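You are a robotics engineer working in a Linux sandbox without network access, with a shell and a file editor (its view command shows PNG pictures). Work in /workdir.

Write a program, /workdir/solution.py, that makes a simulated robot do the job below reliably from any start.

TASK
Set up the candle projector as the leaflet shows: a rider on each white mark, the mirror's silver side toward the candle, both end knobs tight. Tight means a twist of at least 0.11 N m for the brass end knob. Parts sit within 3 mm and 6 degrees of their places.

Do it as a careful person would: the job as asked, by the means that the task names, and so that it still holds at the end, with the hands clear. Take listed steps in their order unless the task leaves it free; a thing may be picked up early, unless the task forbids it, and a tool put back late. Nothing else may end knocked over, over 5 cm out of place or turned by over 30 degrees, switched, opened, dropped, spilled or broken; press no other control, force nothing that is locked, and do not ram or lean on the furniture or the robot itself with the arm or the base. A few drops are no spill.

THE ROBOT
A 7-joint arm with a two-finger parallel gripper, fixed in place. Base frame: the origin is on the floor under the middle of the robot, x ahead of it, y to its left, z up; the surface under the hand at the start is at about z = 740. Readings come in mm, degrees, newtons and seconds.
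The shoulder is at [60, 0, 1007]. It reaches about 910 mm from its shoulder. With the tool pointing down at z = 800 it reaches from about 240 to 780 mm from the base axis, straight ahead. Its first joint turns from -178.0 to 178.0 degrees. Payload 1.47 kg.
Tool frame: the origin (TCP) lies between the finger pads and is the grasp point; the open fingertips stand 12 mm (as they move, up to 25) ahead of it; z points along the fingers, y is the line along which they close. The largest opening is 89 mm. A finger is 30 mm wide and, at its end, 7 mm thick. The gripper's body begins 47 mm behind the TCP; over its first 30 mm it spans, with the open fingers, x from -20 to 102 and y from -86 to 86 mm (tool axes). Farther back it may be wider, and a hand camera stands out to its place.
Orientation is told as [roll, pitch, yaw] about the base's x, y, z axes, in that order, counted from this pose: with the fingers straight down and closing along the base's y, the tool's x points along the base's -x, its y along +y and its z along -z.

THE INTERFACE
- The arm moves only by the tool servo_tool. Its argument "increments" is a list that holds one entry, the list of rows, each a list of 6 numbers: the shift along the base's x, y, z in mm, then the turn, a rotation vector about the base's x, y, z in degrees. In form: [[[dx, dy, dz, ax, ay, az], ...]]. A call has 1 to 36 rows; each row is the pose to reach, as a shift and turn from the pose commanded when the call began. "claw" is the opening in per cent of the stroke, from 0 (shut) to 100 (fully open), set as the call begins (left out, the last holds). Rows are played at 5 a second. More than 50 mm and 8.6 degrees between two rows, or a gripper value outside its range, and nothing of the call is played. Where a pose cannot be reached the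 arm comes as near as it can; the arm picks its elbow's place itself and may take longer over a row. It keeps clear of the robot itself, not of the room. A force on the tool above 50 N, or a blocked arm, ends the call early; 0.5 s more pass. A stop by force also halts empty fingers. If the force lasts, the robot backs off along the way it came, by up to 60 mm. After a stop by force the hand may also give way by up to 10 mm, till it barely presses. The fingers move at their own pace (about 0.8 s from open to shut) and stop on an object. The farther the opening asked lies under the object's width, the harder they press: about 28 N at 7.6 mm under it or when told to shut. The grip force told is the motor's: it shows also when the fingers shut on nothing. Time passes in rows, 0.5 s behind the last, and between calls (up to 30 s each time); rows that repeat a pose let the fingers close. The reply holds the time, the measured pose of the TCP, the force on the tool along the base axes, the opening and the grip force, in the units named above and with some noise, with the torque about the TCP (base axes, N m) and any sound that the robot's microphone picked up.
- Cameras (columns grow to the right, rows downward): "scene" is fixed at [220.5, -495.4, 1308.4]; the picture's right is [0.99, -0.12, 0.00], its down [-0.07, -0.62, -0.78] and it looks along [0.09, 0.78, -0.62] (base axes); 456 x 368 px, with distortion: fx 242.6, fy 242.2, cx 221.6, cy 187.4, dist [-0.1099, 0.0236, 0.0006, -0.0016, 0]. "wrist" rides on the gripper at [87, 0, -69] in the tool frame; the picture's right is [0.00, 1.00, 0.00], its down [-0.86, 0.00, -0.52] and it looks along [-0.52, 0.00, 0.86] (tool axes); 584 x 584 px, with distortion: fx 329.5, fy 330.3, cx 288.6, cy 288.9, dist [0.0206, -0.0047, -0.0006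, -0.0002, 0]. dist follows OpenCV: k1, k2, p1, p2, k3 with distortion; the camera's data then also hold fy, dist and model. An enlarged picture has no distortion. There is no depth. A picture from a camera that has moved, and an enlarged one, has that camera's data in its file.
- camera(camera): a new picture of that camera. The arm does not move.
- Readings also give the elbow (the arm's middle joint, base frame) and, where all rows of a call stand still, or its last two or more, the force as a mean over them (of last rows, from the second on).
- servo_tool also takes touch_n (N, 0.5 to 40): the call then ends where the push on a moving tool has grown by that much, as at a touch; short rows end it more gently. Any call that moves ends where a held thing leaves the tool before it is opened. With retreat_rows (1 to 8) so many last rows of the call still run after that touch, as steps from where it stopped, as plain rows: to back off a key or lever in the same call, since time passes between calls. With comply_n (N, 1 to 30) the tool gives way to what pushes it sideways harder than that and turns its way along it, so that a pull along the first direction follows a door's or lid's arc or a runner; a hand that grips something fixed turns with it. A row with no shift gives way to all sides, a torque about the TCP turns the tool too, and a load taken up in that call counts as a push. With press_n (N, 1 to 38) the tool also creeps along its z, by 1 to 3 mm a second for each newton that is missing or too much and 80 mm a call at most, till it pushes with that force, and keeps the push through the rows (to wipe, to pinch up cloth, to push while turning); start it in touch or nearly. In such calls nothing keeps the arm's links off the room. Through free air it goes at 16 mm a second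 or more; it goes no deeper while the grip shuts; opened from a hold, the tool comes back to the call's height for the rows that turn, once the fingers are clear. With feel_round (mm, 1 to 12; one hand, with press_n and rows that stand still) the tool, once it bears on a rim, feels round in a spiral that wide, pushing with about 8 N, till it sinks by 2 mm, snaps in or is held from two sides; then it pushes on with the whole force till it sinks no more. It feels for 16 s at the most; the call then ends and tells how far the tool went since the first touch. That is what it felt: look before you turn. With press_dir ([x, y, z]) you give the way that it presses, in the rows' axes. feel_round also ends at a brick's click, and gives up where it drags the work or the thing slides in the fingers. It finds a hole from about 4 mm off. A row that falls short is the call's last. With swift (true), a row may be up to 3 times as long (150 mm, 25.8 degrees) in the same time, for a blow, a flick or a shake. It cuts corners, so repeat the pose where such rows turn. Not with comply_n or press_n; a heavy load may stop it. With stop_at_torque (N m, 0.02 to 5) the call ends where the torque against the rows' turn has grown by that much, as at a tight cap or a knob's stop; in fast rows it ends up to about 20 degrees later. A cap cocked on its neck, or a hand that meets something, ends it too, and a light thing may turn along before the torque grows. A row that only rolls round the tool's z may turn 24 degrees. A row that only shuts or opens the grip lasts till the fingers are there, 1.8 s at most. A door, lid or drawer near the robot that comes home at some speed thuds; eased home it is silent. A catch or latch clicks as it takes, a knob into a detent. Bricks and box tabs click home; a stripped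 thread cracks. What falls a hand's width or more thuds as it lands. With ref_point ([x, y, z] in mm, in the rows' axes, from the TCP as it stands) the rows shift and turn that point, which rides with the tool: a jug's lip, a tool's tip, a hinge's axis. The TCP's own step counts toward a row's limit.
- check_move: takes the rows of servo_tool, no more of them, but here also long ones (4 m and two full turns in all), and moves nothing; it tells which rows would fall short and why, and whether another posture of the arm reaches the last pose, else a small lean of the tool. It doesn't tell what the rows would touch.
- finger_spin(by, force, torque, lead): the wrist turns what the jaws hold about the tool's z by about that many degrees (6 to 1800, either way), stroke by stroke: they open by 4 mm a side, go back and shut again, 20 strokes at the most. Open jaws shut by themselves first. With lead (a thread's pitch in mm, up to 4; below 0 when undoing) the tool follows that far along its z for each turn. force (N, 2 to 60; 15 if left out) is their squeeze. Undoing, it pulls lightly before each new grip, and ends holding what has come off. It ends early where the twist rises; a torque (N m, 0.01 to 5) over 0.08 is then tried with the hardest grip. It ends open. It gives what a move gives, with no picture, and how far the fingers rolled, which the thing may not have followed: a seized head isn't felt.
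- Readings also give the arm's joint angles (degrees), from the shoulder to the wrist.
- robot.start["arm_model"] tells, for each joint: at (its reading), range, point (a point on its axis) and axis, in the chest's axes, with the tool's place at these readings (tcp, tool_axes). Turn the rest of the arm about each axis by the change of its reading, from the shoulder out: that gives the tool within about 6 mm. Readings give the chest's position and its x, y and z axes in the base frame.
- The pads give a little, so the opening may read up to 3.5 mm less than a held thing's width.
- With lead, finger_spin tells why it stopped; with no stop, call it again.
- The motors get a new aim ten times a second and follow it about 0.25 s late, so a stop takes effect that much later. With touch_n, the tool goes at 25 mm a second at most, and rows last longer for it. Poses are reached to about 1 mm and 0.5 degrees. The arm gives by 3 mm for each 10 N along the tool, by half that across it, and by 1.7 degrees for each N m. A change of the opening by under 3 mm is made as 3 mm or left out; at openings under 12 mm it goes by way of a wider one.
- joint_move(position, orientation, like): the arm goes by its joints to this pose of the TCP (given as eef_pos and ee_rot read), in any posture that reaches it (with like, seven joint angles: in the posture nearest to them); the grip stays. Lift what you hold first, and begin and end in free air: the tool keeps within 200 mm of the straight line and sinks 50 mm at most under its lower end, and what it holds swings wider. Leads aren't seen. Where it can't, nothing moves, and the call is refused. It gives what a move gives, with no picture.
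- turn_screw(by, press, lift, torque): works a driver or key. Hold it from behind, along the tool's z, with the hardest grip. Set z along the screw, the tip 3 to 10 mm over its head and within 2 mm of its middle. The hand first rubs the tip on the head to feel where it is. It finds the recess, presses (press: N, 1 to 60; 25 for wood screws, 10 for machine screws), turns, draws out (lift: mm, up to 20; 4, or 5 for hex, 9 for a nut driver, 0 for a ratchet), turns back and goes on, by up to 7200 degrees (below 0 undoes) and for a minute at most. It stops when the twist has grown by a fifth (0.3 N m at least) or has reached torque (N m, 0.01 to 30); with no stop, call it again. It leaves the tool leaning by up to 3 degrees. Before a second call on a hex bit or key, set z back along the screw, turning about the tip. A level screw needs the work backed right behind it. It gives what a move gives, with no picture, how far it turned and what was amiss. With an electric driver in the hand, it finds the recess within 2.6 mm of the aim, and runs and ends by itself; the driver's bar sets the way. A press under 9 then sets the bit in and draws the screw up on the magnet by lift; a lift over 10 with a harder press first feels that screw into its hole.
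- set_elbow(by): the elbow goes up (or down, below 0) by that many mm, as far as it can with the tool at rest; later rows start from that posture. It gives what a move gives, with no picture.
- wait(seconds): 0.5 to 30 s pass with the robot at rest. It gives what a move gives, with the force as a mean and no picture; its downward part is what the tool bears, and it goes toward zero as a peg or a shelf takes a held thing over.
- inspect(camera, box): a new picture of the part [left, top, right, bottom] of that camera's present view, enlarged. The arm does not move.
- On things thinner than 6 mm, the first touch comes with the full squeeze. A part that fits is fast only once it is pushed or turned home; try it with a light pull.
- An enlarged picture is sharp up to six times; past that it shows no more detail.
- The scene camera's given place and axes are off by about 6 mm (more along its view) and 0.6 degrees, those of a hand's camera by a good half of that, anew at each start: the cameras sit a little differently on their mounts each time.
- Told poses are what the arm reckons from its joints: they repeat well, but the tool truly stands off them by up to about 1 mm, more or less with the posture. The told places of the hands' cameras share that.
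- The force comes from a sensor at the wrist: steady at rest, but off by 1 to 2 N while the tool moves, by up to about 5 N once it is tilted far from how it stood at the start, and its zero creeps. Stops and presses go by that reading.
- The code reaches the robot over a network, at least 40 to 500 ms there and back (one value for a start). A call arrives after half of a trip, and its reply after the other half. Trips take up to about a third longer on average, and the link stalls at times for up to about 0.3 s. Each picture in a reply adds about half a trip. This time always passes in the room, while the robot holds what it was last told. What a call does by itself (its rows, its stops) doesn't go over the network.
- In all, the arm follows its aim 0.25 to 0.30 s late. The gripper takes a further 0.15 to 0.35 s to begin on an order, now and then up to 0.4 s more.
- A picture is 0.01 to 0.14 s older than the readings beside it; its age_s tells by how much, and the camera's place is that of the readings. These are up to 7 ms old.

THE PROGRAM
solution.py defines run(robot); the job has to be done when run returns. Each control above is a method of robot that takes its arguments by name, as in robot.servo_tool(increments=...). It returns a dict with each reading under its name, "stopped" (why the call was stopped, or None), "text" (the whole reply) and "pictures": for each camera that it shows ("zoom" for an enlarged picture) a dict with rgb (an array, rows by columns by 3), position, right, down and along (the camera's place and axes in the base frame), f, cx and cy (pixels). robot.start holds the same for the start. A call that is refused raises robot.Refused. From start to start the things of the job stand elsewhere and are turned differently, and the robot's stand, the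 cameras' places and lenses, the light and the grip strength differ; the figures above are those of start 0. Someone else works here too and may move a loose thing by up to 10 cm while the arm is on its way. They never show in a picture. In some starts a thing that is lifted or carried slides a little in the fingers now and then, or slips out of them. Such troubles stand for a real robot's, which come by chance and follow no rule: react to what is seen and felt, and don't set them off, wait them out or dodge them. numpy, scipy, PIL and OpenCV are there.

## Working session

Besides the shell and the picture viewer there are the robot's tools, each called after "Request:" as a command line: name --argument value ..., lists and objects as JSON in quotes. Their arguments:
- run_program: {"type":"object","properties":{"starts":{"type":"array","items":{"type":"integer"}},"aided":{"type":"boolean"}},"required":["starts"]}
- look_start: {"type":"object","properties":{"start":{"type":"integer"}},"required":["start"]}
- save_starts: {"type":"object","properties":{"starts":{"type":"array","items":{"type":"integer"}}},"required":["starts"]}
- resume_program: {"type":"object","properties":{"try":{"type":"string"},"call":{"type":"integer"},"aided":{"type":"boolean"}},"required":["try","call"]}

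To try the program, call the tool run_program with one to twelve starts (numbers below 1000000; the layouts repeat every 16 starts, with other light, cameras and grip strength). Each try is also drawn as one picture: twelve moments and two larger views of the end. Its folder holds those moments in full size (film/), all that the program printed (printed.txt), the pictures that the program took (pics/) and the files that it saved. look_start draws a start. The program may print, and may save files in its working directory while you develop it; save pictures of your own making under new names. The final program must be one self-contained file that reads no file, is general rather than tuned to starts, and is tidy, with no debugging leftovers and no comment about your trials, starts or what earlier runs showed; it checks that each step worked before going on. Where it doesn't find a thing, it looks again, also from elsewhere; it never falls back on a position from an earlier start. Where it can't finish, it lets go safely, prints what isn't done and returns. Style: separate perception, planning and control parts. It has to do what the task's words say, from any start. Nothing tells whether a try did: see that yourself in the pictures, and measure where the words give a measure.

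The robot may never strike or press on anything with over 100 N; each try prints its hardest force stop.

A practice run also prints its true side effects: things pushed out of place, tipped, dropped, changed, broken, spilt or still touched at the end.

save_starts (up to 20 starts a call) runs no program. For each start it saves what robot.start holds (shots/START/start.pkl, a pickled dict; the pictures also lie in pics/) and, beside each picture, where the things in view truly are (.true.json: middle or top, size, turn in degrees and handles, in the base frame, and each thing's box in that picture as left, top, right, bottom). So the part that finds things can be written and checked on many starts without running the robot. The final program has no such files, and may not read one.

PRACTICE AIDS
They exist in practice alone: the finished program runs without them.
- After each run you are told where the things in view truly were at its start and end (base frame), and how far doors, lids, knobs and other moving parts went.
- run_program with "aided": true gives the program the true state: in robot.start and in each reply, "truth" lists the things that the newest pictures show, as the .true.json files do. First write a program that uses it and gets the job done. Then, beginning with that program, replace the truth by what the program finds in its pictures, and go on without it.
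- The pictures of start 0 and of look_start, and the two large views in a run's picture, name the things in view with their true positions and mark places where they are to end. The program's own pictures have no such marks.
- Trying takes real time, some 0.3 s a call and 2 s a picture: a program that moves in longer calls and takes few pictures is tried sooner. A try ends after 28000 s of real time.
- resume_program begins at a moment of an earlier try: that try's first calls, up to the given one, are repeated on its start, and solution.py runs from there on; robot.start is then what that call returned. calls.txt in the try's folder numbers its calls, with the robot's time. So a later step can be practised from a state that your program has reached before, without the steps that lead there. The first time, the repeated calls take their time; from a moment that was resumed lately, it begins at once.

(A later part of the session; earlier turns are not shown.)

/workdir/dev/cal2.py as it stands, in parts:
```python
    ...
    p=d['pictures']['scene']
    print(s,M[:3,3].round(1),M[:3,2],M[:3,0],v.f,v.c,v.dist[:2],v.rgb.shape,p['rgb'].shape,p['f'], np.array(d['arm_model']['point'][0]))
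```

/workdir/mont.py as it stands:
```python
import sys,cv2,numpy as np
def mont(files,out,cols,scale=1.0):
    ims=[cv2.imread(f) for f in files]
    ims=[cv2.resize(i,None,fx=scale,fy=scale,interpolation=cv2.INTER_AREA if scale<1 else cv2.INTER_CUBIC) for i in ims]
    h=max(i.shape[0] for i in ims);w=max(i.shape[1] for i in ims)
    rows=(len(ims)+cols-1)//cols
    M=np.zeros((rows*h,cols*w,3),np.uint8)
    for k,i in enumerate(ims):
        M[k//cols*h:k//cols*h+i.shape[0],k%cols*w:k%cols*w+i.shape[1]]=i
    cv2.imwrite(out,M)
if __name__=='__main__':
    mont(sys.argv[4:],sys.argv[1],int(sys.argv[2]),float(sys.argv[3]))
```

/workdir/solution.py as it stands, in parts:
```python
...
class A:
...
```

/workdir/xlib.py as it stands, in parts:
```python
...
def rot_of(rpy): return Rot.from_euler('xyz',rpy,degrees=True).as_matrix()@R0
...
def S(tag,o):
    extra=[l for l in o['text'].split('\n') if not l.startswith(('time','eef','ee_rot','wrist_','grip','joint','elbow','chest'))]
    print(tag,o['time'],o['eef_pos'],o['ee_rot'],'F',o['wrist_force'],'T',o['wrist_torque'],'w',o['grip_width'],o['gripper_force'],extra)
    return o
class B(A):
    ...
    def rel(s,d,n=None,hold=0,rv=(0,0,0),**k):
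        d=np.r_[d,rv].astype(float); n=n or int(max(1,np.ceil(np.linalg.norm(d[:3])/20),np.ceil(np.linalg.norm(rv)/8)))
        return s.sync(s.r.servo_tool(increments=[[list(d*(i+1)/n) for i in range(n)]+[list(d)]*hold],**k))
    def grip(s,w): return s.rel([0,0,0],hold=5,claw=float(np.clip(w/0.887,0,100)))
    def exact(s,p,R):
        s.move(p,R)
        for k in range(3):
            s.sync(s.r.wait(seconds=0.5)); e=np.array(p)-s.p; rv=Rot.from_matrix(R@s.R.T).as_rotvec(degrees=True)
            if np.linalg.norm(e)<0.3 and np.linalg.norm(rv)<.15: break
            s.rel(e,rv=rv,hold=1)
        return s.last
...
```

Request:
run_program --starts '[0]'

```text
start 0: the program ran to its end; ended at 334 s after 109 calls; force stops 0; side effects: none; picture: runs/009_start0/film.png
truly, at the start (base frame, mm): optical rail middle [608.0, 134.0, 762.0], turned -90.0 degrees; rail rider middle [481.0, 498.0, 780.0], turned -90.0 degrees; rail rider middle [481.0, 428.0, 780.0], turned -90.0 degrees; rail rider middle [481.0, 358.0, 780.0], turned -90.0 degrees; rail rider middle [481.0, 288.0, 780.0], turned -90.0 degrees; rail rider middle [481.0, 218.0, 780.0], turned -90.0 degrees; rail rider middle [481.0, 148.0, 780.0], turned -90.0 degrees; brass candle holder middle [394.0, 263.0, 774.0], turned -90.0 degrees; beeswax stub middle [367.0, 105.0, 761.0], turned 80.0 degrees; slotted holder middle [333.0, 6.0, 766.0], turned -29.0 degrees; blue-backed mirror middle [483.0, -207.0, 781.0], turned -90.0 degrees; slotted holder middle [397.0, -47.0, 774.0], turned -90.0 degrees; green-framed condenser middle [483.0, 33.0, 781.0], turned -90.0 degrees; slotted holder middle [314.0, -108.0, 766.0], turned 98.0 degrees; arrow transparency middle [483.0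, -287.0, 781.0], turned -90.0 degrees; slotted holder middle [397.0, -207.0, 774.0], turned -90.0 degrees
truly, at the end (base frame, mm): optical rail middle [607.0, 133.0, 762.0], turned -90.0 degrees; rail rider middle [481.0, 498.0, 780.0], turned -90.0 degrees; rail rider middle [481.0, 428.0, 780.0], turned -90.0 degrees; rail rider middle [481.0, 358.0, 780.0], turned -90.0 degrees; rail rider middle [481.0, 288.0, 780.0], turned -90.0 degrees; rail rider middle [481.0, 218.0, 780.0], turned -90.0 degrees; rail rider middle [481.0, 148.0, 780.0], turned -90.0 degrees; brass candle holder middle [394.0, 263.0, 774.0], turned -90.0 degrees; beeswax stub middle [367.0, 105.0, 761.0], turned 80.0 degrees; slotted holder middle [333.0, 6.0, 766.0], turned -29.0 degrees; blue-backed mirror middle [483.0, -207.0, 781.0], turned -90.0 degrees; slotted holder middle [397.0, -47.0, 774.0], turned -90.0 degrees; green-framed condenser middle [483.0, 33.0, 781.0], turned -90.0 degrees; slotted holder middle [314.0, -108.0, 766.0], turned 98.0 degrees; arrow transparency middle [483.0, -287.0, 781.0], turned -90.0 degrees; slotted holder middle [397.0, -207.0, 774.0], turned -90.0 degrees
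touch 81.8 [575.1, -220.2, 765.0] [0.1, -0.3, -90.0] F [-0.4, -0.1, 0.4] T [0.04, 0.01, 0.01] w 8.1 0.5 ["stopped in row 8: the force on the tool changed by as much as was asked; the commanded pose now lies on the row's line, as far along as the tool got"]
  rest 83.4 [575.2, -220.2, 765.0] [0.2, -0.4, -90.0] F [-0.1, 0.0, -0.1] T [0.01, 0.0, 0.0] w 8.1 0.1 ['mean force: [-0.09, -0.06, 0.04]']
over 106.2 [393.6, 373.3, 794.4] [0.0, 0.2, -90.0] F [0.2, 0.1, -0.3] T [-0.01, 0.02, 0.0] w 40.0 0.0 []
grip 108.6 [393.6, 373.3, 794.4] [0.0, 0.2, -90.0] F [0.0, 0.1, -0.2] T [-0.01, 0.02, 0.0] w 26.0 27.9 ['mean force: [0.09, 0.05, -0.28]']
lift 109.6 [393.4, 373.2, 833.8] [0.0, 0.1, -90.0] F [0.0, 0.0, -1.3] T [0.0, 0.0, 0.0] w 26.0 27.6 []
over 122.2 [608.0, -95.5, 821.2] [0.1, -0.2, -90.0] F [0.1, 0.1, -0.7] T [-0.01, 0.02, 0.0] w 26.0 28.3 []
down 125.2 [607.9, -94.9, 812.9] [0.0, -0.2, -90.0] F [0.0, 0.2, -0.9] T [-0.01, 0.03, 0.01] w 26.0 27.6 ["stopped in row 11: the force on the tool changed by as much as was asked; the commanded pose now lies on the row's line, as far along as the tool got"]
  rest 126.8 [608.1, -94.9, 813.2] [0.0, -0.2, -90.0] F [-0.2, 0.3, -1.1] T [0.0, 0.02, 0.0] w 26.0 27.8 ['mean force: [-0.03, 0.23, -1.1]']
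spin 168.9 [607.2, -95.0, 812.3] [0.3, -0.4, 89.9] F [-0.1, 0.0, 0.0] T [0.0, -0.01, 0.0] w 39.1 0.0 ['mean force: [-0.07, 0.14, -0.02]', 'fingers rolled: 720.0', 'strokes: 5']
spin 220.3 [607.3, -96.1, 809.9] [0.9, -0.4, 89.4] F [0.2, -0.3, 0.0] T [0.04, 0.04, 0.0] w 38.8 0.1 ['mean force: [0.02, -0.12, 0.0]', 'fingers rolled: 720.0', 'strokes: 6']
spin 272.1 [607.4, -95.5, 808.1] [1.4, -0.8, 89.3] F [0.0, 0.0, 0.1] T [-0.01, 0.0, -0.01] w 39.7 0.0 ['mean force: [-0.08, 0.07, 0.08]', 'fingers rolled: 720.0', 'strokes: 6']
spin 307.6 [607.5, -95.9, 807.4] [0.2, -2.1, 150.8] F [0.1, 0.1, -0.1] T [-0.02, 0.02, 0.0] w 38.4 0.0 ['mean force: [0.13, 0.11, 0.05]', 'fingers rolled: 293.0', 'strokes: 5', 'stopped: the twist at the wrist rose to the torque asked for']
spin 319.8 [607.7, -96.2, 807.4] [0.1, -2.0, 148.5] F [0.3, 0.3, 0.0] T [-0.05, 0.04, -0.01] w 38.4 0.1 ['mean force: [0.26, 0.26, 0.01]', 'fingers rolled: 1.0', 'strokes: 2', 'stopped: the twist at the wrist rose to the torque asked for']
spin 332.4 [607.8, -96.4, 807.4] [0.1, -2.0, 146.2] F [0.1, 0.3, 0.2] T [-0.04, 0.02, -0.01] w 38.4 0.1 ['mean force: [0.06, 0.27, 0.2]', 'fingers rolled: 1.0', 'strokes: 2', 'stopped: the twist at the wrist rose to the torque asked for']
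```

```bash
cd /workdir; d=runs/009_start0; cat $d/printed.txt;  python3 mont.py tmp/m.png 4 0.7 $d/knob_{hover,hoverz,onz,endz}.png
```

```text
over 13.2 [575.6, -220.0, 780.0] [0.0, 0.1, -90.0] F [0.1, 0.1, 0.1] T [-0.01, 0.02, 0.0] w 88.7 0.0 []
touch 16.3 [575.5, -220.1, 775.4] [-0.1, 0.1, -90.0] F [0.1, 0.1, 0.5] T [-0.02, 0.01, 0.0] w 88.7 0.0 ["stopped in row 4: the force on the tool changed by as much as was asked; the commanded pose now lies on the row's line, as far along as the tool got"]
  rest 17.8 [575.5, -220.1, 775.5] [0.0, 0.1, -90.0] F [0.0, 0.0, 0.4] T [-0.01, -0.01, 0.0] w 88.7 0.0 ['mean force: [0.03, 0.07, 0.37]']
touch 29.7 [574.8, -220.3, 759.0] [0.0, -0.4, -90.0] F [0.1, -0.1, 0.6] T [0.04, -0.02, 0.0] w 70.1 0.5 ["stopped in row 11: the force on the tool changed by as much as was asked; the commanded pose now lies on the row's line, as far along as the tool got"]
  rest 31.2 [574.8, -220.3, 759.0] [0.0, -0.4, -90.0] F [0.0, -0.1, 0.4] T [0.03, -0.01, 0.0] w 70.1 0.0 ['mean force: [0.08, -0.13, 0.43]']
touch 42.8 [575.4, -219.9, 761.8] [0.0, 0.1, -90.0] F [0.1, 0.0, 0.3] T [-0.01, 0.0, 0.0] w 54.9 0.1 ["stopped in row 10: the force on the tool changed by as much as was asked; the commanded pose now lies on the row's line, as far along as the tool got"]
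  rest 44.4 [575.4, -219.9, 761.8] [0.0, 0.1, -90.0] F [0.0, -0.2, 0.3] T [0.0, 0.0, 0.01] w 54.9 0.0 ['mean force: [0.05, -0.11, 0.36]']
touch 56.0 [574.6, -219.6, 763.9] [0.1, 0.1, -90.0] F [-0.5, -0.3, 0.8] T [0.05, 0.0, -0.01] w 40.0 0.1 ["stopped in row 8: the force on the tool changed by as much as was asked; the commanded pose now lies on the row's line, as far along as the tool got"]
  rest 57.6 [574.7, -219.6, 764.0] [0.1, 0.1, -90.0] F [-0.1, -0.2, 0.3] T [0.05, 0.01, 0.0] w 40.0 0.2 ['mean force: [-0.2, -0.19, 0.32]']
touch 68.9 [575.3, -218.6, 765.0] [-0.4, 0.2, -90.0] F [-0.2, 0.3, 0.4] T [-0.04, 0.02, 0.0] w 26.0 0.0 ["stopped in row 8: the force on the tool changed by as much as was asked; the commanded pose now lies on the row's line, as far along as the tool got"]
  rest 70.4 [575.0, -219.4, 765.1] [-0.4, 0.2, -90.0] F [0.0, 0.1, 0.0] T [-0.02, 0.0, 0.0] w 26.0 0.1 ['mean force: [-0.01, 0.15, 0.11]']
touch 81.8 [575.1, -220.2, 765.0] [0.1, -0.3, -90.0] F [-0.4, -0.1, 0.4] T [0.04, 0.01, 0.01] w 8.1 0.5 ["stopped in row 8: the force on the tool changed by as much as was asked; the commanded pose now lies on the row's line, as far along as the tool got"]
  rest 83.4 [575.2, -220.2, 765.0] [0.2, -0.4, -90.0] F [-0.1, 0.0, -0.1] T [0.01, 0.0, 0.0] w 8.1 0.1 ['mean force: [-0.09, -0.06, 0.04]']
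over 106.2 [393.6, 373.3, 794.4] [0.0, 0.2, -90.0] F [0.2, 0.1, -0.3] T [-0.01, 0.02, 0.0] w 40.0 0.0 []
grip 108.6 [393.6, 373.3, 794.4] [0.0, 0.2, -90.0] F [0.0, 0.1, -0.2] T [-0.01, 0.02, 0.0] w 26.0 27.9 ['mean force: [0.09, 0.05, -0.28]']
lift 109.6 [393.4, 373.2, 833.8] [0.0, 0.1, -90.0] F [0.0, 0.0, -1.3] T [0.0, 0.0, 0.0] w 26.0 27.6 []
over 122.2 [608.0, -95.5, 821.2] [0.1, -0.2, -90.0] F [0.1, 0.1, -0.7] T [-0.01, 0.02, 0.0] w 26.0 28.3 []
down 125.2 [607.9, -94.9, 812.9] [0.0, -0.2, -90.0] F [0.0, 0.2, -0.9] T [-0.01, 0.03, 0.01] w 26.0 27.6 ["stopped in row 11: the force on the tool changed by as much as was asked; the commanded pose now lies on the row's line, as far along as the tool got"]
  rest 126.8 [608.1, -94.9, 813.2] [0.0, -0.2, -90.0] F [-0.2, 0.3, -1.1] T [0.0, 0.02, 0.0] w 26.0 27.8 ['mean force: [-0.03, 0.23, -1.1]']
spin 168.9 [607.2, -95.0, 812.3] [0.3, -0.4, 89.9] F [-0.1, 0.0, 0.0] T [0.0, -0.01, 0.0] w 39.1 0.0 ['mean force: [-0.07, 0.14, -0.02]', 'fingers rolled: 720.0', 'strokes: 5']
spin 220.3 [607.3, -96.1, 809.9] [0.9, -0.4, 89.4] F [0.2, -0.3, 0.0] T [0.04, 0.04, 0.0] w 38.8 0.1 ['mean force: [0.02, -0.12, 0.0]', 'fingers rolled: 720.0', 'strokes: 6']
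spin 272.1 [607.4, -95.5, 808.1] [1.4, -0.8, 89.3] F [0.0, 0.0, 0.1] T [-0.01, 0.0, -0.01] w 39.7 0.0 ['mean force: [-0.08, 0.07, 0.08]', 'fingers rolled: 720.0', 'strokes: 6']
spin 307.6 [607.5, -95.9, 807.4] [0.2, -2.1, 150.8] F [0.1, 0.1, -0.1] T [-0.02, 0.02, 0.0] w 38.4 0.0 ['mean force: [0.13, 0.11, 0.05]', 'fingers rolled: 293.0', 'strokes: 5', 'stopped: the twist at the wrist rose to the torque asked for']
spin 319.8 [607.7, -96.2, 807.4] [0.1, -2.0, 148.5] F [0.3, 0.3, 0.0] T [-0.05, 0.04, -0.01] w 38.4 0.1 ['mean force: [0.26, 0.26, 0.01]', 'fingers rolled: 1.0', 'strokes: 2', 'stopped: the twist at the wrist rose to the torque asked for']
spin 332.4 [607.8, -96.4, 807.4] [0.1, -2.0, 146.2] F [0.1, 0.3, 0.2] T [-0.04, 0.02, -0.01] w 38.4 0.1 ['mean force: [0.06, 0.27, 0.2]', 'fingers rolled: 1.0', 'strokes: 2', 'stopped: the twist at the wrist rose to the torque asked for']
```

View /workdir/tmp/m.png

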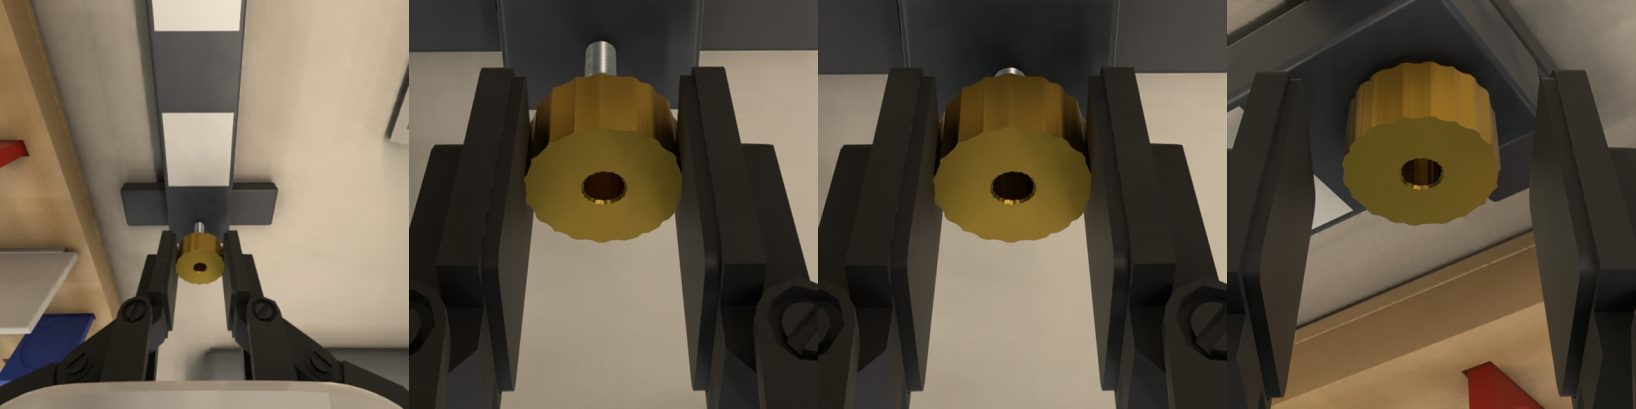

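```bash
cd /workdir; tail -9 runs/009_start0/calls.txt; cat > tmp/ex.py <<'E'
def run(robot):
    a=B(robot)
    print(robot.start['text'])
    P=np.array([607.5,-95.5,807.5]); R=rot_of([0,0,89]); a.exact(P,R)
    a.grip(0)
    S('t',a.rel([0,0,0],n=16,rv=[0,0,-300],stop_at_torque=0.05))
    for k in range(40):
        o=S('s',a.rel([0,0,0],rv=[0,0,-3],hold=2))
        if k%8==0:
            o=robot.camera(camera='wrist'); print([t for t in o['truth'] if 'knob' in t['name'] or 'rail' in t['name'][3:]], len(o['truth']))
    a.grip(40); a.rel([0,0,60])
E
cat xlib.py tmp/ex.py > solution.py
```

```text
101 126.8 s inspect
102 168.9 s finger_spin
103 220.3 s finger_spin
104 272.1 s finger_spin
105 307.6 s finger_spin
106 319.8 s finger_spin
107 332.4 s finger_spin
108 332.4 s inspect
109 333.8 s servo_tool
```

Request:
resume_program --try "runs/009_start0" --call 104 --aided true

```text
start 0: the program ran to its end; ended at 322 s after 56 calls; force stops 0; side effects: none; picture: runs/010_start0/film.png
truly, at the start (base frame, mm): optical rail middle [608.0, 134.0, 762.0], turned -90.0 degrees; rail rider middle [481.0, 498.0, 780.0], turned -90.0 degrees; rail rider middle [481.0, 428.0, 780.0], turned -90.0 degrees; rail rider middle [481.0, 358.0, 780.0], turned -90.0 degrees; rail rider middle [481.0, 288.0, 780.0], turned -90.0 degrees; rail rider middle [481.0, 218.0, 780.0], turned -90.0 degrees; rail rider middle [481.0, 148.0, 780.0], turned -90.0 degrees; brass candle holder middle [394.0, 263.0, 774.0], turned -90.0 degrees; beeswax stub middle [367.0, 105.0, 761.0], turned 80.0 degrees; slotted holder middle [333.0, 6.0, 766.0], turned -29.0 degrees; blue-backed mirror middle [483.0, -207.0, 781.0], turned -90.0 degrees; slotted holder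 middle [397.0, -47.0, 774.0], turned -90.0 degrees; green-framed condenser middle [483.0, 33.0, 781.0], turned -90.0 degrees; slotted holder middle [314.0, -108.0, 766.0], turned 98.0 degrees; arrow transparency middle [483.0, -287.0, 781.0], turned -90.0 degrees; slotted holder middle [397.0, -207.0, 774.0], turned -90.0 degrees
truly, at the end (base frame, mm): optical rail middle [607.0, 133.0, 762.0], turned -90.0 degrees; rail rider middle [481.0, 498.0, 780.0], turned -90.0 degrees; rail rider middle [481.0, 428.0, 780.0], turned -90.0 degrees; rail rider middle [481.0, 358.0, 780.0], turned -90.0 degrees; rail rider middle [481.0, 288.0, 780.0], turned -90.0 degrees; rail rider middle [481.0, 218.0, 780.0], turned -90.0 degrees; rail rider middle [481.0, 148.0, 780.0], turned -90.0 degrees; brass candle holder middle [394.0, 263.0, 774.0], turned -90.0 degrees; beeswax stub middle [367.0, 105.0, 761.0], turned 80.0 degrees; slotted holder middle [333.0, 6.0, 766.0], turned -29.0 degrees; blue-backed mirror middle [483.0, -207.0, 781.0], turned -90.0 degrees; slotted holder middle [397.0, -47.0, 774.0], turned -90.0 degrees; green-framed condenser middle [483.0, 33.0, 781.0], turned -90.0 degrees; slotted holder middle [314.0, -108.0, 766.0], turned 98.0 degrees; arrow transparency middle [483.0, -287.0, 781.0], turned -90.0 degrees; slotted holder middle [397.0, -207.0, 774.0], turned -90.0 degrees
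 -0.01] w 25.1 27.7 ['out of reach, approached as far as the arm can: row 1 (row 1: joint 7 at its end (1 is at the shoulder); short by 0.0 mm and 3.0 degrees)']
s 311.8 [606.4, -96.5, 806.9] [-0.2, 0.1, -48.0] F [-2.4, -3.0, 0.3] T [0.02, 0.0, 0.0] w 25.1 27.0 ['out of reach, approached as far as the arm can: row 1 (row 1: joint 7 at its end (1 is at the shoulder); short by 0.0 mm and 3.0 degrees)']
s 312.5 [606.4, -96.5, 806.9] [-0.2, 0.1, -48.0] F [-2.5, -3.1, 0.3] T [0.03, -0.02, 0.0] w 25.1 28.0 ['out of reach, approached as far as the arm can: row 1 (row 1: joint 7 at its end (1 is at the shoulder); short by 0.0 mm and 3.0 degrees)']
[{'name': 'optical rail', 'centre': [607.0, 133.0, 762.0], 'size': [490.0, 110.0, 45.0], 'yaw': -90.0, 'tilt': 0, 'foot_top_z': [740.0, 785.0]}] 16
s 313.4 [606.4, -96.5, 806.9] [-0.2, 0.1, -48.0] F [-2.6, -3.1, 0.3] T [0.03, -0.04, 0.0] w 25.1 27.7 ['out of reach, approached as far as the arm can: row 1 (row 1: joint 7 at its end (1 is at the shoulder); short by 0.0 mm and 3.0 degrees)']
s 314.2 [606.4, -96.5, 806.9] [-0.2, 0.1, -48.0] F [-2.6, -3.1, 0.3] T [0.03, -0.03, 0.0] w 25.1 28.4 ['out of reach, approached as far as the arm can: row 1 (row 1: joint 7 at its end (1 is at the shoulder); short by 0.0 mm and 3.0 degrees)']
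s 315.0 [606.4, -96.5, 806.9] [-0.2, 0.1, -48.0] F [-2.5, -3.1, 0.4] T [0.03, -0.02, 0.0] w 25.1 28.0 ['out of reach, approached as far as the arm can: row 1 (row 1: joint 7 at its end (1 is at the shoulder); short by 0.0 mm and 3.0 degrees)']
s 315.8 [606.4, -96.5, 806.9] [-0.2, 0.1, -48.0] F [-2.5, -3.1, 0.5] T [0.03, -0.02, 0.0] w 25.1 28.0 ['out of reach, approached as far as the arm can: row 1 (row 1: joint 7 at its end (1 is at the shoulder); short by 0.0 mm and 3.0 degrees)']
s 316.6 [606.4, -96.5, 806.9] [-0.2, 0.1, -48.0] F [-2.3, -3.1, 0.3] T [0.03, 0.0, 0.0] w 25.1 28.2 ['out of reach, approached as far as the arm can: row 1 (row 1: joint 7 at its end (1 is at the shoulder); short by 0.0 mm and 3.0 degrees)']
s 317.4 [606.4, -96.5, 806.9] [-0.2, 0.1, -48.0] F [-2.4, -3.1, 0.4] T [0.04, -0.02, 0.0] w 25.1 27.4 ['out of reach, approached as far as the arm can: row 1 (row 1: joint 7 at its end (1 is at the shoulder); short by 0.0 mm and 3.0 degrees)']
s 318.1 [606.4, -96.5, 806.9] [-0.2, 0.1, -48.0] F [-2.4, -3.0, 0.3] T [0.01, 0.0, 0.0] w 25.1 27.8 ['out of reach, approached as far as the arm can: row 1 (row 1: joint 7 at its end (1 is at the shoulder); short by 0.0 mm and 3.0 degrees)']
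```

```bash
mkdir -p /workdir/src && cd /workdir/src && cat > a_geometry.py <<'E'
"""Sets up the candle projector as its leaflet shows.

The file has six parts: geometry, models, perception, planning, control and the job itself.
Lengths are in mm, angles in degrees, poses are 4 x 4 matrices in the robot's base frame.
"""
from dataclasses import dataclass, field
from functools import cached_property
from itertools import product

import cv2
import numpy as np
from scipy.optimize import least_squares
from scipy.spatial.transform import Rotation


# ======================================================================================
# Geometry
# ======================================================================================

X, Y, Z = np.eye(3)
TOOL_DOWN = np.diag([-1.0, 1.0, -1.0])


class Trouble(Exception):
    """A step did not work out."""


def rot(vector):
    return Rotation.from_rotvec(np.array(vector, float), degrees=True).as_matrix()


def rot_vector(R):
    return Rotation.from_matrix(R).as_rotvec(degrees=True)


def pose(position=(0, 0, 0), R=np.eye(3)):
    position, R = np.asarray(position, float), np.asarray(R, float)
    T = np.zeros(np.broadcast_shapes(position.shape[:-1], R.shape[:-2]) + (4, 4))
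    T[..., :3, :3], T[..., :3, 3], T[..., 3, 3] = R, position, 1
    return T


def turned(vector):
    return pose(R=rot(vector))


def twist(x):
    return pose(x[:3], rot(x[3:6]))


def untwist(T):
    return np.concatenate([T[..., :3, 3], rot_vector(T[..., :3, :3])], axis=-1)


def inv(T):
    return np.linalg.inv(T)


def apply(T, points):
    return np.asarray(points) @ T[:3, :3].T + T[:3, 3]


def shifted(T, shift):
    return pose(shift) @ T


def norm(v):
    return np.linalg.norm(v, axis=-1)


def unit(v):
    return v / np.maximum(norm(v), 1e-9)[..., None]


def bearing(v):
    return np.degrees(np.arctan2(v[..., 1], v[..., 0]))


def wrapped(angle):
    return (angle + 180) % 360 - 180


def angle_between(a, b):
    return np.degrees(np.arccos(np.clip(np.sum(unit(a) * unit(b), axis=-1), -1, 1)))


def difference(A, B):
    """Shift and rotation vector, along the base's axes, that lead from pose A to pose B."""
    turn = rot_vector(B[..., :3, :3] @ np.swapaxes(A[..., :3, :3], -1, -2))
    return np.concatenate([B[..., :3, 3] - A[..., :3, 3], turn], axis=-1)


def line(A, B, step=40.0, turn_step=7.5):
    """Evenly spaced poses after A, up to and including B."""
    d = difference(A, B)
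    n = int(np.ceil(max(norm(d[:3]) / step, norm(d[3:]) / turn_step, 1)))
    share = np.arange(1, n + 1)[:, None] / n
    return pose(A[:3, 3] + share * d[:3], rot(share * d[3:]) @ A[:3, :3])


def grid(*axes):
    return np.array(list(product(*axes)), float)


def steps(reach, step):
    n = int(reach / step + 1e-6)
    return np.arange(-n, n + 1) * float(step)


@dataclass
class Boxes:
    """Oriented boxes: the poses of their middles and their half sizes."""
    poses: np.ndarray = field(default_factory=lambda: np.zeros((0, 4, 4)))
    halves: np.ndarray = field(default_factory=lambda: np.zeros((0, 3)))

    @staticmethod
    def spanning(*spans):
        spans = np.sort(np.array(spans, float), axis=2)
        return Boxes(pose(spans.mean(2)), (spans[..., 1] - spans[..., 0]) / 2)

    def __add__(self, other):
        return Boxes(np.concatenate([self.poses, other.poses]), np.concatenate([self.halves, other.halves]))

    def at(self, T):
        return Boxes(T @ self.poses, self.halves)

    def corners(self):
        offsets = grid(*[(-1, 1)] * 3)[None] * self.halves[:, None]
        return (offsets @ np.swapaxes(self.poses[:, :3, :3], 1, 2) + self.poses[:, None, :3, 3]).reshape(-1, 3)

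    def hide(self, eye, points, grow=0.0):
        """Tells for each point whether a box lies between it and the eye."""
        R, middle = self.poses[:, :3, :3], self.poses[:, None, :3, 3]
        start, ray = (points - middle) @ R, (eye - points) @ R + 1e-9
        size = self.halves[:, None] + grow
        a, b = (-size - start) / ray, (size - start) / ray
        return (np.maximum(np.minimum(a, b).max(2), 0) < np.minimum(np.maximum(a, b).min(2), 1)).any(0)

    def gaps(self, placings, others, far=30.0):
        """For each placing of these boxes, their least separation from the others (below 0: overlap)."""
        mine = placings[:, None] @ self.poses
        result = np.full(len(placings), far)
        extent = np.einsum('nkij,kj->nki', abs(mine[..., :3, :3]), self.halves)
        for T, b in zip(others.poses, others.halves):
            apart = abs(mine[..., :3, 3] - T[:3, 3]) - extent - abs(T[:3, :3]) @ b
            n, k = np.nonzero(apart.max(2) < far)
            if len(n):
                np.minimum.at(result, n, separation(inv(T) @ mine[n, k], self.halves[k], b))
        return result


def separation(T, a, b):
    """Widest gap along any separating axis between boxes a, placed at T, and an axis-aligned box b."""
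    own = np.swapaxes(T[:, :3, :3], 1, 2)
    mixed = np.cross(own[:, :, None], np.eye(3)).reshape(-1, 9, 3)
    axes = np.concatenate([own, np.broadcast_to(np.eye(3), own.shape), mixed], axis=1)
    usable = norm(axes) > 0.05
    axes = unit(axes)
    reach = np.einsum('nij,nj->ni', abs(axes @ T[:, :3, :3]), a) + abs(axes) @ b
    return np.where(usable, abs(np.einsum('nij,nj->ni', axes, T[:, :3, 3])) - reach, -1e9).max(1)


class Kinematics:
    """The arm's chain of joints, solved for postures with the elbow up."""
    WRIST_GUESSES = ((0, 60), (80, 70), (-80, 70), (0, -30))
    LOW = np.array([-160, -100, -175, 41, -140, -80, -162])
    HIGH = np.array([160, 100, 175, 172, 140, 150, 162])

    def __init__(self, start):
        model = start['arm_model']
        chest = pose(start['chest position'], np.array(start['chest axes']).T)
        self.rest = np.array(model['at'])
        self.points = apply(chest, model['point'])
        self.axes = unit(np.array(model['axis']) @ chest[:3, :3].T)
        self.tool = chest @ pose(model['tcp'], rot(rot_vector(np.array(model['tool_axes']).T)))
        self.shoulder = self.points[0]

    def forward(self, joints):
        """Tool poses, and a point on and the direction of each joint's axis."""
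        T, points, axes = pose(np.zeros((len(joints), 3))), [], []
        for point, axis, angles in zip(self.points, self.axes, (joints - self.rest).T):
            points.append(T[:, :3, :3] @ point + T[:, :3, 3])
            axes.append(T[:, :3, :3] @ axis)
            R = rot(np.outer(angles, axis))
            T = T @ pose(point - R @ point, R)
        return T @ self.tool, np.stack(points, 1), np.stack(axes, 1)

    def follow(self, targets, joints, rounds=14):
        """Postures for the targets near the given ones, and whether each is within the joints' comfort."""
        joints = np.array(np.broadcast_to(joints, (len(targets), 7)), float)
        joints[:, 2] = 0
        weights = np.array([1, 1, 1, 4, 4, 4.0])
        for _ in range(rounds):
            T, points, axes = self.forward(joints)
            error = difference(T, targets) * weights
            J = np.concatenate([np.radians(np.cross(axes, T[:, None, :3, 3] - points)), axes], axis=2) * weights
            J[:, 2] = 0
            step = np.linalg.solve(J @ np.swapaxes(J, 1, 2) + 0.01 * np.eye(7), J @ error[..., None])[..., 0]
            joints += step * np.minimum(1, 30 / (abs(step).max(1, keepdims=True) + 1e-9))
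            joints[:, 3] = np.clip(joints[:, 3], 30, 180)
        reached = norm(difference(self.forward(joints)[0], targets) * weights) < 1
        return joints, reached & (joints >= self.LOW).all(1) & (joints <= self.HIGH).all(1)

    def solve(self, targets):
        """The easiest posture for each target and its strain, which is infinite where there is none."""
        best, strain = np.zeros((len(targets), 7)), np.full(len(targets), np.inf)
        facing = bearing(targets[:, :3, 3] - self.shoulder)
        for roll, bend in self.WRIST_GUESSES:
            todo = np.nonzero(np.isinf(strain) | (abs(best[:, 4]) > 90))[0]
            if not len(todo):
                break
            joints = np.tile([0, 10.0, 0, 110, roll, bend, 0], (len(todo), 1))
            joints[:, 0] = facing[todo]
            T, _, axes = self.forward(joints)
            joints[:, 6] = np.sum(difference(T, targets[todo])[:, 3:] * axes[:, 6], axis=1)
            joints, _ = self.follow(targets[todo], joints)
            joints, good = self.follow(targets[todo], wrapped(joints), rounds=2)
            found = np.where(good, self.strain(joints), np.inf)
            better = found < strain[todo]
            best[todo[better]], strain[todo[better]] = joints[better], found[better]
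        return best, strain

    def strain(self, joints):
        room = np.minimum(joints - self.LOW, self.HIGH - joints)
        return (np.clip(1 - room / 20, 0, 1) ** 2).sum(-1) + (joints[..., 4] / 120) ** 2
E
cat > b_models.py <<'E'


# ======================================================================================
# Models of the kit and of the hand
# ======================================================================================
# A part's frame has its origin under its foot, z up, and x along the rail once it is fitted.

class Shape:
    """A rigid thing made of boxes and upright cylinders, with points sampled on its edges and faces."""

    def __init__(self, spacing=2.5):
        self.spacing = spacing
        self.boxes, self.cylinders, self.edge_rows, self.face_rows = Boxes(), [], [], []

    def add_edge(self, points, tangents, normal_a, normal_b, rounding=0.0, shade=0.0):
        """shade is +1 or -1 for a marking that is brighter or darker on the left of its tangent."""
        columns = [np.broadcast_to(c, np.shape(points)) for c in (points, tangents, normal_a, normal_b)]
        self.edge_rows.append(np.hstack(columns + [np.tile([rounding, shade], (len(points), 1))]))

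    def add_segment(self, a, b, *look):
        n = max(int(norm(b - a) / self.spacing), 2)
        self.add_edge(a + np.outer((np.arange(n) + 1) / (n + 1), b - a), unit(b - a), *look)

    def add_face(self, points, normals):
        self.face_rows.append(np.hstack([points, np.broadcast_to(normals, points.shape)]))

    def box(self, half_x, half_y, bottom, top, rounding=0.5, x=0.0, y=0.0):
        middle, half = np.array([x, y, (bottom + top) / 2]), np.array([half_x, half_y, (top - bottom) / 2])
        self.boxes += Boxes(pose([middle]), half[None])
        for k in range(3):
            u, v, w = np.roll(np.eye(3), -k, axis=0)
            for a, b in product((-1, 1), repeat=2):
                centre = middle + (a * v + b * w) * half
                self.add_segment(centre - u * half, centre + u * half, a * v, b * w, rounding)
            spread = grid(*[np.linspace(-1, 1, int(d @ half / self.spacing) + 4)[1:-1] for d in (v, w)])
            for a in (-1, 1):
                self.add_face(middle + (a * u + spread @ [v, w]) * half, a * u)
        return self

    def circle(self, radius):
        n = max(int(2 * np.pi * radius / self.spacing * 1.5), 12)
        return rot(np.outer(np.arange(n) * 360 / n, Z)) @ X

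    def cylinder(self, radius, bottom, top, rounding=0.2, x=0.0):
        self.cylinders.append((x * X, radius, bottom, top))
        out = self.circle(radius)
        for height, up in ((bottom, -Z), (top, Z)):
            self.add_edge(x * X + radius * out + height * Z, np.cross(Z, out), up, out, rounding)
            self.add_face(x * X + max(radius - 1.5, 0) * out[::2] + height * Z, up)
        for height in np.arange(bottom + 2, top - 1, 2 * self.spacing):
            self.add_face(x * X + radius * out[::2] + height * Z, out[::2])
        return self

    def rectangle(self, half_x, half_y, height, shade, x=0.0, y=0.0):
        corners = np.array([(x + a * half_x, y + b * half_y, height) for a, b in ((-1, -1), (1, -1), (1, 1), (-1, 1))])
        for a, b in zip(corners, np.roll(corners, -1, axis=0)):
            self.add_segment(a, b, Z, Z, 0.0, shade)
        return self

    def ring(self, radius, centre, normal):
        """The rim of a round hole or window."""
        out = self.circle(radius) @ (np.eye(3) if normal[2] else np.array([Y, Z, X]))
        self.add_edge(centre + radius * out, np.cross(normal, out), normal, normal)
        self.face_rows = [rows[(rows[:, 3:] @ normal < 0.9) | (norm(rows[:, :3] - centre) > radius + 0.4)]
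                          for rows in self.face_rows]
        return self

    @cached_property
    def edges(self):
        """Edge samples, less those where two pieces of the shape meet."""
        rows = np.vstack(self.edge_rows)
        return rows[~self.contains(rows[:, :3] + 0.3 * rows[:, 6:9]) & ~self.contains(rows[:, :3] + 0.3 * rows[:, 9:12])
                    | self.contains(rows[:, :3] + 0.3 * (rows[:, 6:9] + rows[:, 9:12]))]

    @cached_property
    def faces(self):
        return np.vstack(self.face_rows)

    @cached_property
    def bulk(self):
        """Boxes that enclose the shape."""
        spans = [((c[0] - r, c[0] + r), (-r, r), (bottom, top)) for c, r, bottom, top in self.cylinders]
        return self.boxes + Boxes.spanning(*spans) if spans else self.boxes

    @cached_property
    def middle(self):
        corners = self.bulk.corners()
        return (corners.min(0) + corners.max(0)) / 2

    @cached_property
    def radius(self):
        return norm(self.edges[:, :3] - self.middle).max()

    def contains(self, points):
        inside = (abs(points - self.boxes.poses[:, None, :3, 3]) < self.boxes.halves[:, None] + 0.01).all(2).any(0)
        for centre, radius, bottom, top in self.cylinders:
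            inside |= (norm((points - centre)[:, :2]) < radius + 0.01) & (points[:, 2] > bottom) & (points[:, 2] < top)
        return inside

    def hides(self, eye, points, grow=-0.45):
        hidden, ray = self.boxes.hide(eye, points, grow), eye - points + 1e-9
        for centre, radius, bottom, top in self.cylinders:
            flat = (points - centre)[:, :2]
            a, b = np.sum(ray[:, :2] ** 2, 1), np.sum(ray[:, :2] * flat, 1)
            root = np.sqrt(np.maximum(b * b - a * (np.sum(flat ** 2, 1) - (radius + grow) ** 2), 0))
            low, high = np.sort((np.array([[bottom - grow], [top + grow]]) - points[:, 2]) / ray[:, 2], axis=0)
            hidden |= np.maximum(np.maximum((-b - root) / a, low), 0) < np.minimum(np.minimum((root - b) / a, high), 1)
        return hidden

    def contour(self, eye):
        """Edge points seen from the eye: places, tangents, shades, and outward directions for those on the outline."""
        points, tangents, a, b, (rounding, shade) = *np.split(self.edges[:, :12], 4, axis=1), self.edges[:, 12:].T
        sight = unit(eye - points)
        facing_a, facing_b = np.sum(a * sight, 1), np.sum(b * sight, 1)
        across = unit(np.cross(tangents, sight))
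        outward = across * (np.sign(np.sum(across * (a + b), 1)) * (np.minimum(facing_a, facing_b) < 0.04))[:, None]
        points = points + rounding[:, None] * (np.where(outward.any(1)[:, None], outward, unit(a + b)) - a - b)
        rows = [np.hstack([points, tangents, outward, shade[:, None]])[np.maximum(facing_a, facing_b) > 0.15]]
        for centre, radius, bottom, top in self.cylinders:
            flat = (eye - centre)[:2]
            if norm(flat) > 1.5 * radius and top - bottom > 4:
                heights = np.linspace(bottom + 1.5, top - 1.5, int(1.5 * (top - bottom) / self.spacing))
                for side in (-1, 1):
                    out = rot(Z * (bearing(flat) + side * np.degrees(np.arccos(radius / norm(flat))))) @ X
                    rows.append(np.hstack([centre + radius * out + np.outer(heights, Z),
                                           np.tile([*Z, *out, 0], (len(heights), 1))]))
        rows = np.vstack(rows)
        rows = rows[~self.hides(eye, rows[:, :3])]
        beyond = rows[:, :3] + 1.2 * rows[:, 6:9]
        rows[self.hides(eye, beyond + 0.5 * (beyond - eye), 0.0), 6:9] = 0
        return rows[:, :3], rows[:, 3:6], rows[:, 9], rows[:, 6:9]

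    def surface(self, eye):
        """Face points seen from the eye."""
        points = self.faces[np.sum(self.faces[:, 3:] * unit(eye - self.faces[:, :3]), 1) > 0.3, :3]
        return points[~self.hides(eye, points)]


RAIL_TOP, STUD_TOP, STUD_X = 34.0, 45.0, 229.0
MARKS_X = (np.arange(6) - 2.5) * 72.0
TRAY_TOP = 24.0


def with_marks(shape):
    for x in MARKS_X:
        shape.rectangle(20.1, 17.6, RAIL_TOP, 1, x=x)
    return shape


def rail_shape():
    """The red foot lies toward -x."""
    shape = with_marks(Shape(5.0).box(245, 20, 14, RAIL_TOP, 1.0))
    for x in (-STUD_X, STUD_X):
        shape.box(16, 55, 0, 14, 1.5, x=x).cylinder(2.9, RAIL_TOP, STUD_TOP, 0.8, x=x)
    return shape


def rider_shape():
    shape = Shape().box(20, 28, 12, 32).rectangle(5.7, 5.7, 32, -1)
    return shape.box(20, 3.75, 0, 12, y=24.25).box(20, 3.75, 0, 12, y=-24.25)


def holder_shape():
    return Shape().box(9, 29, 36, 53).cylinder(8, 16, 36).box(5, 5, 0, 16, 0.3).rectangle(4.4, 25.5, 53, -1)


def cup_shape():
    shape = Shape().cylinder(11.4, 40.5, 52).cylinder(16, 39, 40.5).cylinder(7.9, 16, 39).box(5, 5, 0, 16, 0.3)
    return shape.ring(9.0, 52 * Z, Z)


def knob_shape():
    return Shape().cylinder(12.85, 5, 18).cylinder(7, 0, 5).ring(3.4, 18 * Z, Z).ring(3.4, 0 * Z, -Z)


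def candle_shape():
    return Shape().cylinder(7.9, 0, 36, 1.0)


def frame_shape():
    """A framed lens, slide or mirror; the mirror's silver side is its +x side."""
    return Shape().box(4, 25, 0, 68, 0.8).ring(20, np.array([4, 0, 40.5]), X).ring(20, np.array([-4, 0, 40.5]), -X)


def screen_shape():
    return Shape().box(3, 34, 18, 76, 0.8).box(4, 25, 0, 18, 0.8)


MARKS = with_marks(Shape(5.0))
RAIL = rail_shape()

HAND_STROKE = 88.7


def tip_depth(opening):
    """How far the fingertips stand ahead of the tool's origin."""
    return float(np.interp(opening, (26, 40, 55, 70, HAND_STROKE), (25, 24, 21.8, 18.6, 11.6)))


def finger_boxes(opening):
    tip, spans = tip_depth(opening), []
    for side in (-1, 1):
        for half_x, inner, outer, near, far in ((15, 0, 7, 0, 41), (9.5, 0, 13, 10, 41), (14, 1, 24, 39, 56),
                                                (12, 4, 38, 49, 66), (8, 20, 50, 56, 90)):
            spans.append(((-half_x, half_x), side * (opening / 2 + np.array([inner, outer])), (tip - far, tip - near)))
    return Boxes.spanning(*spans)


PALM = Boxes.spanning(((-26, 26), (-52, 52), (-85, -47)), ((-38, 38), (-52, 52), (-160, -85)))
HAND_BACK = Boxes.spanning(((-57, -30), (-19, 19), (-123, -82)), ((70, 112), (-18, 18), (-102, -60)),
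                           ((30, 80), (-10, 10), (-128, -85)), ((-48, 48), (-48, 48), (-295, -160)))


def hand_boxes(opening):
    return finger_boxes(opening) + PALM + HAND_BACK
E
cat > e_control.py <<'E'


# ======================================================================================
# Control
# ======================================================================================

class Arm:
    """Moves the arm and the fingers, and keeps their last readings."""
    MOST_ROWS = 36

    def __init__(self, robot):
        self.robot = robot
        self.note(robot.start)

    def note(self, reply):
        R = Rotation.from_euler('xyz', reply['ee_rot'], degrees=True).as_matrix()
        self.pose = pose(reply['eef_pos'], R @ TOOL_DOWN)
        self.joints = np.array(reply['joint angles'])
        self.opening = reply['grip_width']
        self.force = np.array(reply.get('mean force', reply['wrist_force']))
        self.torque = np.array(reply['wrist_torque'])
        self.stopped = reply['stopped']
        self.text = reply['text']

    def rest(self, seconds=0.5):
        self.note(self.robot.wait(seconds=seconds))

    def play(self, poses, opening=None, **options):
        """Runs through the poses; tells whether it got to the last one without being stopped."""
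        if opening is not None:
            options['claw'] = float(np.clip(100 * opening / HAND_STROKE, 0, 100))
        origin = self.pose
        for first in range(0, len(poses), self.MOST_ROWS):
            chunk = np.array(poses[first:first + self.MOST_ROWS])
            self.note(self.robot.servo_tool(increments=[difference(origin, chunk).tolist()], **options))
            if self.stopped or 'out of reach' in self.text:
                return False
            origin = chunk[-1]
        return True

    def move(self, target, step=40.0, **options):
        return self.play(line(self.pose, target, step), **options)

    def grip(self, opening):
        self.play([self.pose] * 2, opening)

    def take_posture(self, target, joints):
        angles = Rotation.from_matrix(target[:3, :3] @ TOOL_DOWN).as_euler('xyz', degrees=True)
        self.note(self.robot.joint_move(position=target[:3, 3].tolist(), orientation=angles.tolist(),
                                        like=np.asarray(joints).tolist()))
E
cat > ../tmp/ex.py <<'E'
np.set_printoptions(suppress=True,precision=2,linewidth=170)
def show(tag,a,T=None):
    extra=[l for l in a.text.split('\n') if not l.startswith(('time','eef','ee_rot','wrist_','grip','joint','elbow','chest','mean'))]
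    print(tag,a.text.split('\n')[0],a.pose[:3,3] if T is None else difference(T,a.pose),'F',a.force,'T',a.torque,'w',a.opening,a.stopped,extra)
def down(p,yaw,pitch=0): return pose(p,rot(Z*yaw)@rot(Y*pitch)@TOOL_DOWN)
def run(robot):
    a=Arm(robot); K=Kinematics(robot.start)
    for T in (down([480,200,920],-90),down([608,-95,900],-180),down([350,-250,900],-270),down([400,0,900],-90,70),down([500,300,900],-90,-60),down([560,100,900],-180,60),down([608,0,900],-90)):
        q,s=K.solve(T[None]); print('plan',q[0],s)
        if np.isinf(s[0]): continue
        try: a.take_posture(T,q[0])
        except robot.Refused as e: print(e); continue
        show('jm',a,T); print(a.joints, difference(K.forward(a.joints[None])[0][0],a.pose)); a.rest(); show('   ',a,T)
    T=a.pose.copy(); C=T.copy()
    def step(d,n=1):
        nonlocal C
        a.note(robot.servo_tool(increments=[[list(np.r_[d,0,0,0]*(k+1.)/n) for k in range(n)]])); C=shifted(C,d); e0=difference(C,a.pose); a.rest(); print(d,e0,difference(C,a.pose))
    for d in [[0,0,0]]*3+[[0,0,-3]]*4+[[0,0,3]]*3+[[.4,0,0]]*5+[[-.4,0,0]]*5+[[0,.4,0]]*5+[[0,-.4,0]]*5+[[0,0,-3]]*4: step(d)
E
cat > ../build.sh <<'E'
#!/bin/bash
# usage: build.sh [extra files]  -> solution.py
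cd /workdir; cat src/[a-z]_*.py "$@" > solution.py; cp solution.py dev/sol.py; python3 -m py_compile solution.py
E
chmod +x ../build.sh; ../build.sh tmp/ex.py
```

```text
(no output)
```

Request:
run_program --starts '[0]'

```text
start 0: the program ran to its end; ended at 92 s after 82 calls; force stops 0; side effects: none; picture: runs/011_start0/film.png
truly, at the start (base frame, mm): optical rail middle [608.0, 134.0, 762.0], turned -90.0 degrees; rail rider middle [481.0, 498.0, 780.0], turned -90.0 degrees; rail rider middle [481.0, 428.0, 780.0], turned -90.0 degrees; rail rider middle [481.0, 358.0, 780.0], turned -90.0 degrees; rail rider middle [481.0, 288.0, 780.0], turned -90.0 degrees; rail rider middle [481.0, 218.0, 780.0], turned -90.0 degrees; rail rider middle [481.0, 148.0, 780.0], turned -90.0 degrees; brass candle holder middle [394.0, 263.0, 774.0], turned -90.0 degrees; beeswax stub middle [367.0, 105.0, 761.0], turned 80.0 degrees; slotted holder middle [333.0, 6.0, 766.0], turned -29.0 degrees; blue-backed mirror middle [483.0, -207.0, 781.0], turned -90.0 degrees; slotted holder middle [397.0, -47.0, 774.0], turned -90.0 degrees; green-framed condenser middle [483.0, 33.0, 781.0], turned -90.0 degrees; slotted holder middle [314.0, -108.0, 766.0], turned 98.0 degrees; arrow transparency middle [483.0, -287.0, 781.0], turned -90.0 degrees; slotted holder middle [397.0, -207.0, 774.0], turned -90.0 degrees
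truly, at the end (base frame, mm): optical rail middle [608.0, 134.0, 762.0], turned -90.0 degrees; rail rider middle [481.0, 498.0, 780.0], turned -90.0 degrees; rail rider middle [481.0, 428.0, 780.0], turned -90.0 degrees; rail rider middle [481.0, 358.0, 780.0], turned -90.0 degrees; rail rider middle [481.0, 288.0, 780.0], turned -90.0 degrees; rail rider middle [481.0, 218.0, 780.0], turned -90.0 degrees; rail rider middle [481.0, 148.0, 780.0], turned -90.0 degrees; brass candle holder middle [394.0, 263.0, 774.0], turned -90.0 degrees; beeswax stub middle [367.0, 105.0, 761.0], turned 80.0 degrees; slotted holder middle [333.0, 6.0, 766.0], turned -29.0 degrees; blue-backed mirror middle [483.0, -207.0, 781.0], turned -90.0 degrees; slotted holder middle [397.0, -47.0, 774.0], turned -90.0 degrees; green-framed condenser middle [483.0, 33.0, 781.0], turned -90.0 degrees; slotted holder middle [314.0, -108.0, 766.0], turned 98.0 degrees; arrow transparency middle [483.0, -287.0, 781.0], turned -90.0 degrees; slotted holder middle [397.0, -207.0, 774.0], turned -90.0 degrees
 w 88.7 None []
[0, 0, 0] [0.  0.  0.1 0.  0.  0. ] [0.  0.  0.1 0.  0.  0. ]
[0, 0, 0] [0.  0.  0.1 0.  0.  0. ] [0.  0.  0.1 0.  0.  0. ]
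[0, 0, 0] [0.  0.  0.1 0.  0.  0. ] [0.  0.  0.1 0.  0.  0. ]
[0, 0, -3] [0.2 0.2 0.  0.  0.  0. ] [ 0.2  0.3 -0.1  0.   0.   0. ]
[0, 0, -3] [ 0.4  0.  -0.4  0.   0.   0. ] [ 0.4  0.  -0.2  0.   0.   0. ]
[0, 0, -3] [ 0.5 -0.1 -0.5  0.   0.   0. ] [ 0.6 -0.1 -0.1  0.   0.   0. ]
[0, 0, -3] [ 0.6  0.  -0.7  0.   0.   0. ] [ 0.7  0.  -0.3  0.   0.   0. ]
[0, 0, 3] [ 0.6  0.   0.3 -0.  -0.1 -0. ] [0.5 0.  0.  0.  0.  0. ]
[0, 0, 3] [ 0.2 -0.4  0.2  0.   0.   0. ] [ 0.2 -0.4 -0.1  0.   0.   0. ]
[0, 0, 3] [ 0.1  0.  -0.5  0.   0.   0. ] [ 0.2  0.  -0.1  0.   0.   0. ]
[0.4, 0, 0] [-0.2  0.  -0.2  0.   0.   0. ] [-0.2 -0.1 -0.2  0.   0.   0. ]
[0.4, 0, 0] [ 0.5 -0.4 -0.1  0.   0.   0. ] [ 0.4 -0.4 -0.2  0.   0.   0. ]
[0.4, 0, 0] [ 0.  -0.4 -0.2  0.   0.   0. ] [ 0.  -0.4 -0.2  0.   0.   0. ]
[0.4, 0, 0] [ 0.8 -0.5  0.   0.   0.   0. ] [ 0.8 -0.5  0.1  0.   0.   0. ]
[0.4, 0, 0] [ 0.4 -0.5  0.1  0.   0.   0. ] [ 0.4 -0.5  0.1  0.   0.   0. ]
[-0.4, 0, 0] [ 0.8 -0.5  0.1  0.   0.   0. ] [ 0.8 -0.5  0.1  0.   0.   0. ]
[-0.4, 0, 0] [ 0.1 -0.3  0.2  0.   0.   0. ] [ 0.  -0.3  0.1  0.   0.   0. ]
[-0.4, 0, 0] [ 0.4 -0.3  0.1  0.   0.   0. ] [ 0.4 -0.3  0.1  0.   0.   0. ]
[-0.4, 0, 0] [ 0.8 -0.4  0.1  0.   0.   0. ] [ 0.8 -0.4  0.1  0.   0.   0. ]
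[-0.4, 0, 0] [ 0.2 -0.2 -0.1  0.   0.   0. ] [ 0.2 -0.2 -0.1  0.   0.   0. ]
[0, 0.4, 0] [ 0.5  0.4  0.  -0.   0.   0.1] [0.4 0.2 0.  0.  0.  0. ]
[0, 0.4, 0] [ 0.5 -0.2  0.   0.   0.   0. ] [ 0.4 -0.2  0.   0.   0.   0. ]
[0, 0.4, 0] [ 0.5 -0.6  0.   0.   0.   0. ] [ 0.5 -0.6  0.   0.   0.   0. ]
[0, 0.4, 0] [ 0.6  0.1 -0.1 -0.   0.   0.1] [ 0.6  0.  -0.1  0.   0.   0. ]
[0, 0.4, 0] [ 0.6 -0.4 -0.1  0.   0.   0. ] [ 0.6 -0.4 -0.1  0.   0.   0. ]
[0, -0.4, 0] [ 0.6  0.  -0.1  0.   0.   0. ] [ 0.6  0.  -0.1  0.   0.   0. ]
[0, -0.4, 0] [ 0.6  0.4 -0.1  0.   0.   0. ] [ 0.6  0.4 -0.1  0.   0.   0. ]
[0, -0.4, 0] [ 0.3 -0.1  0.   0.   0.   0. ] [0.4 0.1 0.  0.  0.  0. ]
[0, -0.4, 0] [0.4 0.5 0.  0.  0.  0. ] [0.4 0.5 0.  0.  0.  0. ]
[0, -0.4, 0] [0.4 0.9 0.  0.  0.  0. ] [0.4 0.8 0.  0.  0.  0. ]
[0, 0, -3] [ 0.4  0.6 -0.2 -0.   0.   0.1] [ 0.4  0.1 -0.1  0.   0.   0. ]
[0, 0, -3] [ 0.3  0.2 -0.4  0.   0.   0. ] [0.4 0.2 0.  0.  0.  0. ]
[0, 0, -3] [ 0.7 -0.  -0.5  0.   0.   0. ] [ 0.8 -0.  -0.1  0.   0.   0. ]
[0, 0, -3] [ 0.6 -0.1 -0.5  0.   0.   0. ] [ 0.8 -0.1 -0.1  0.   0.   0. ]
```

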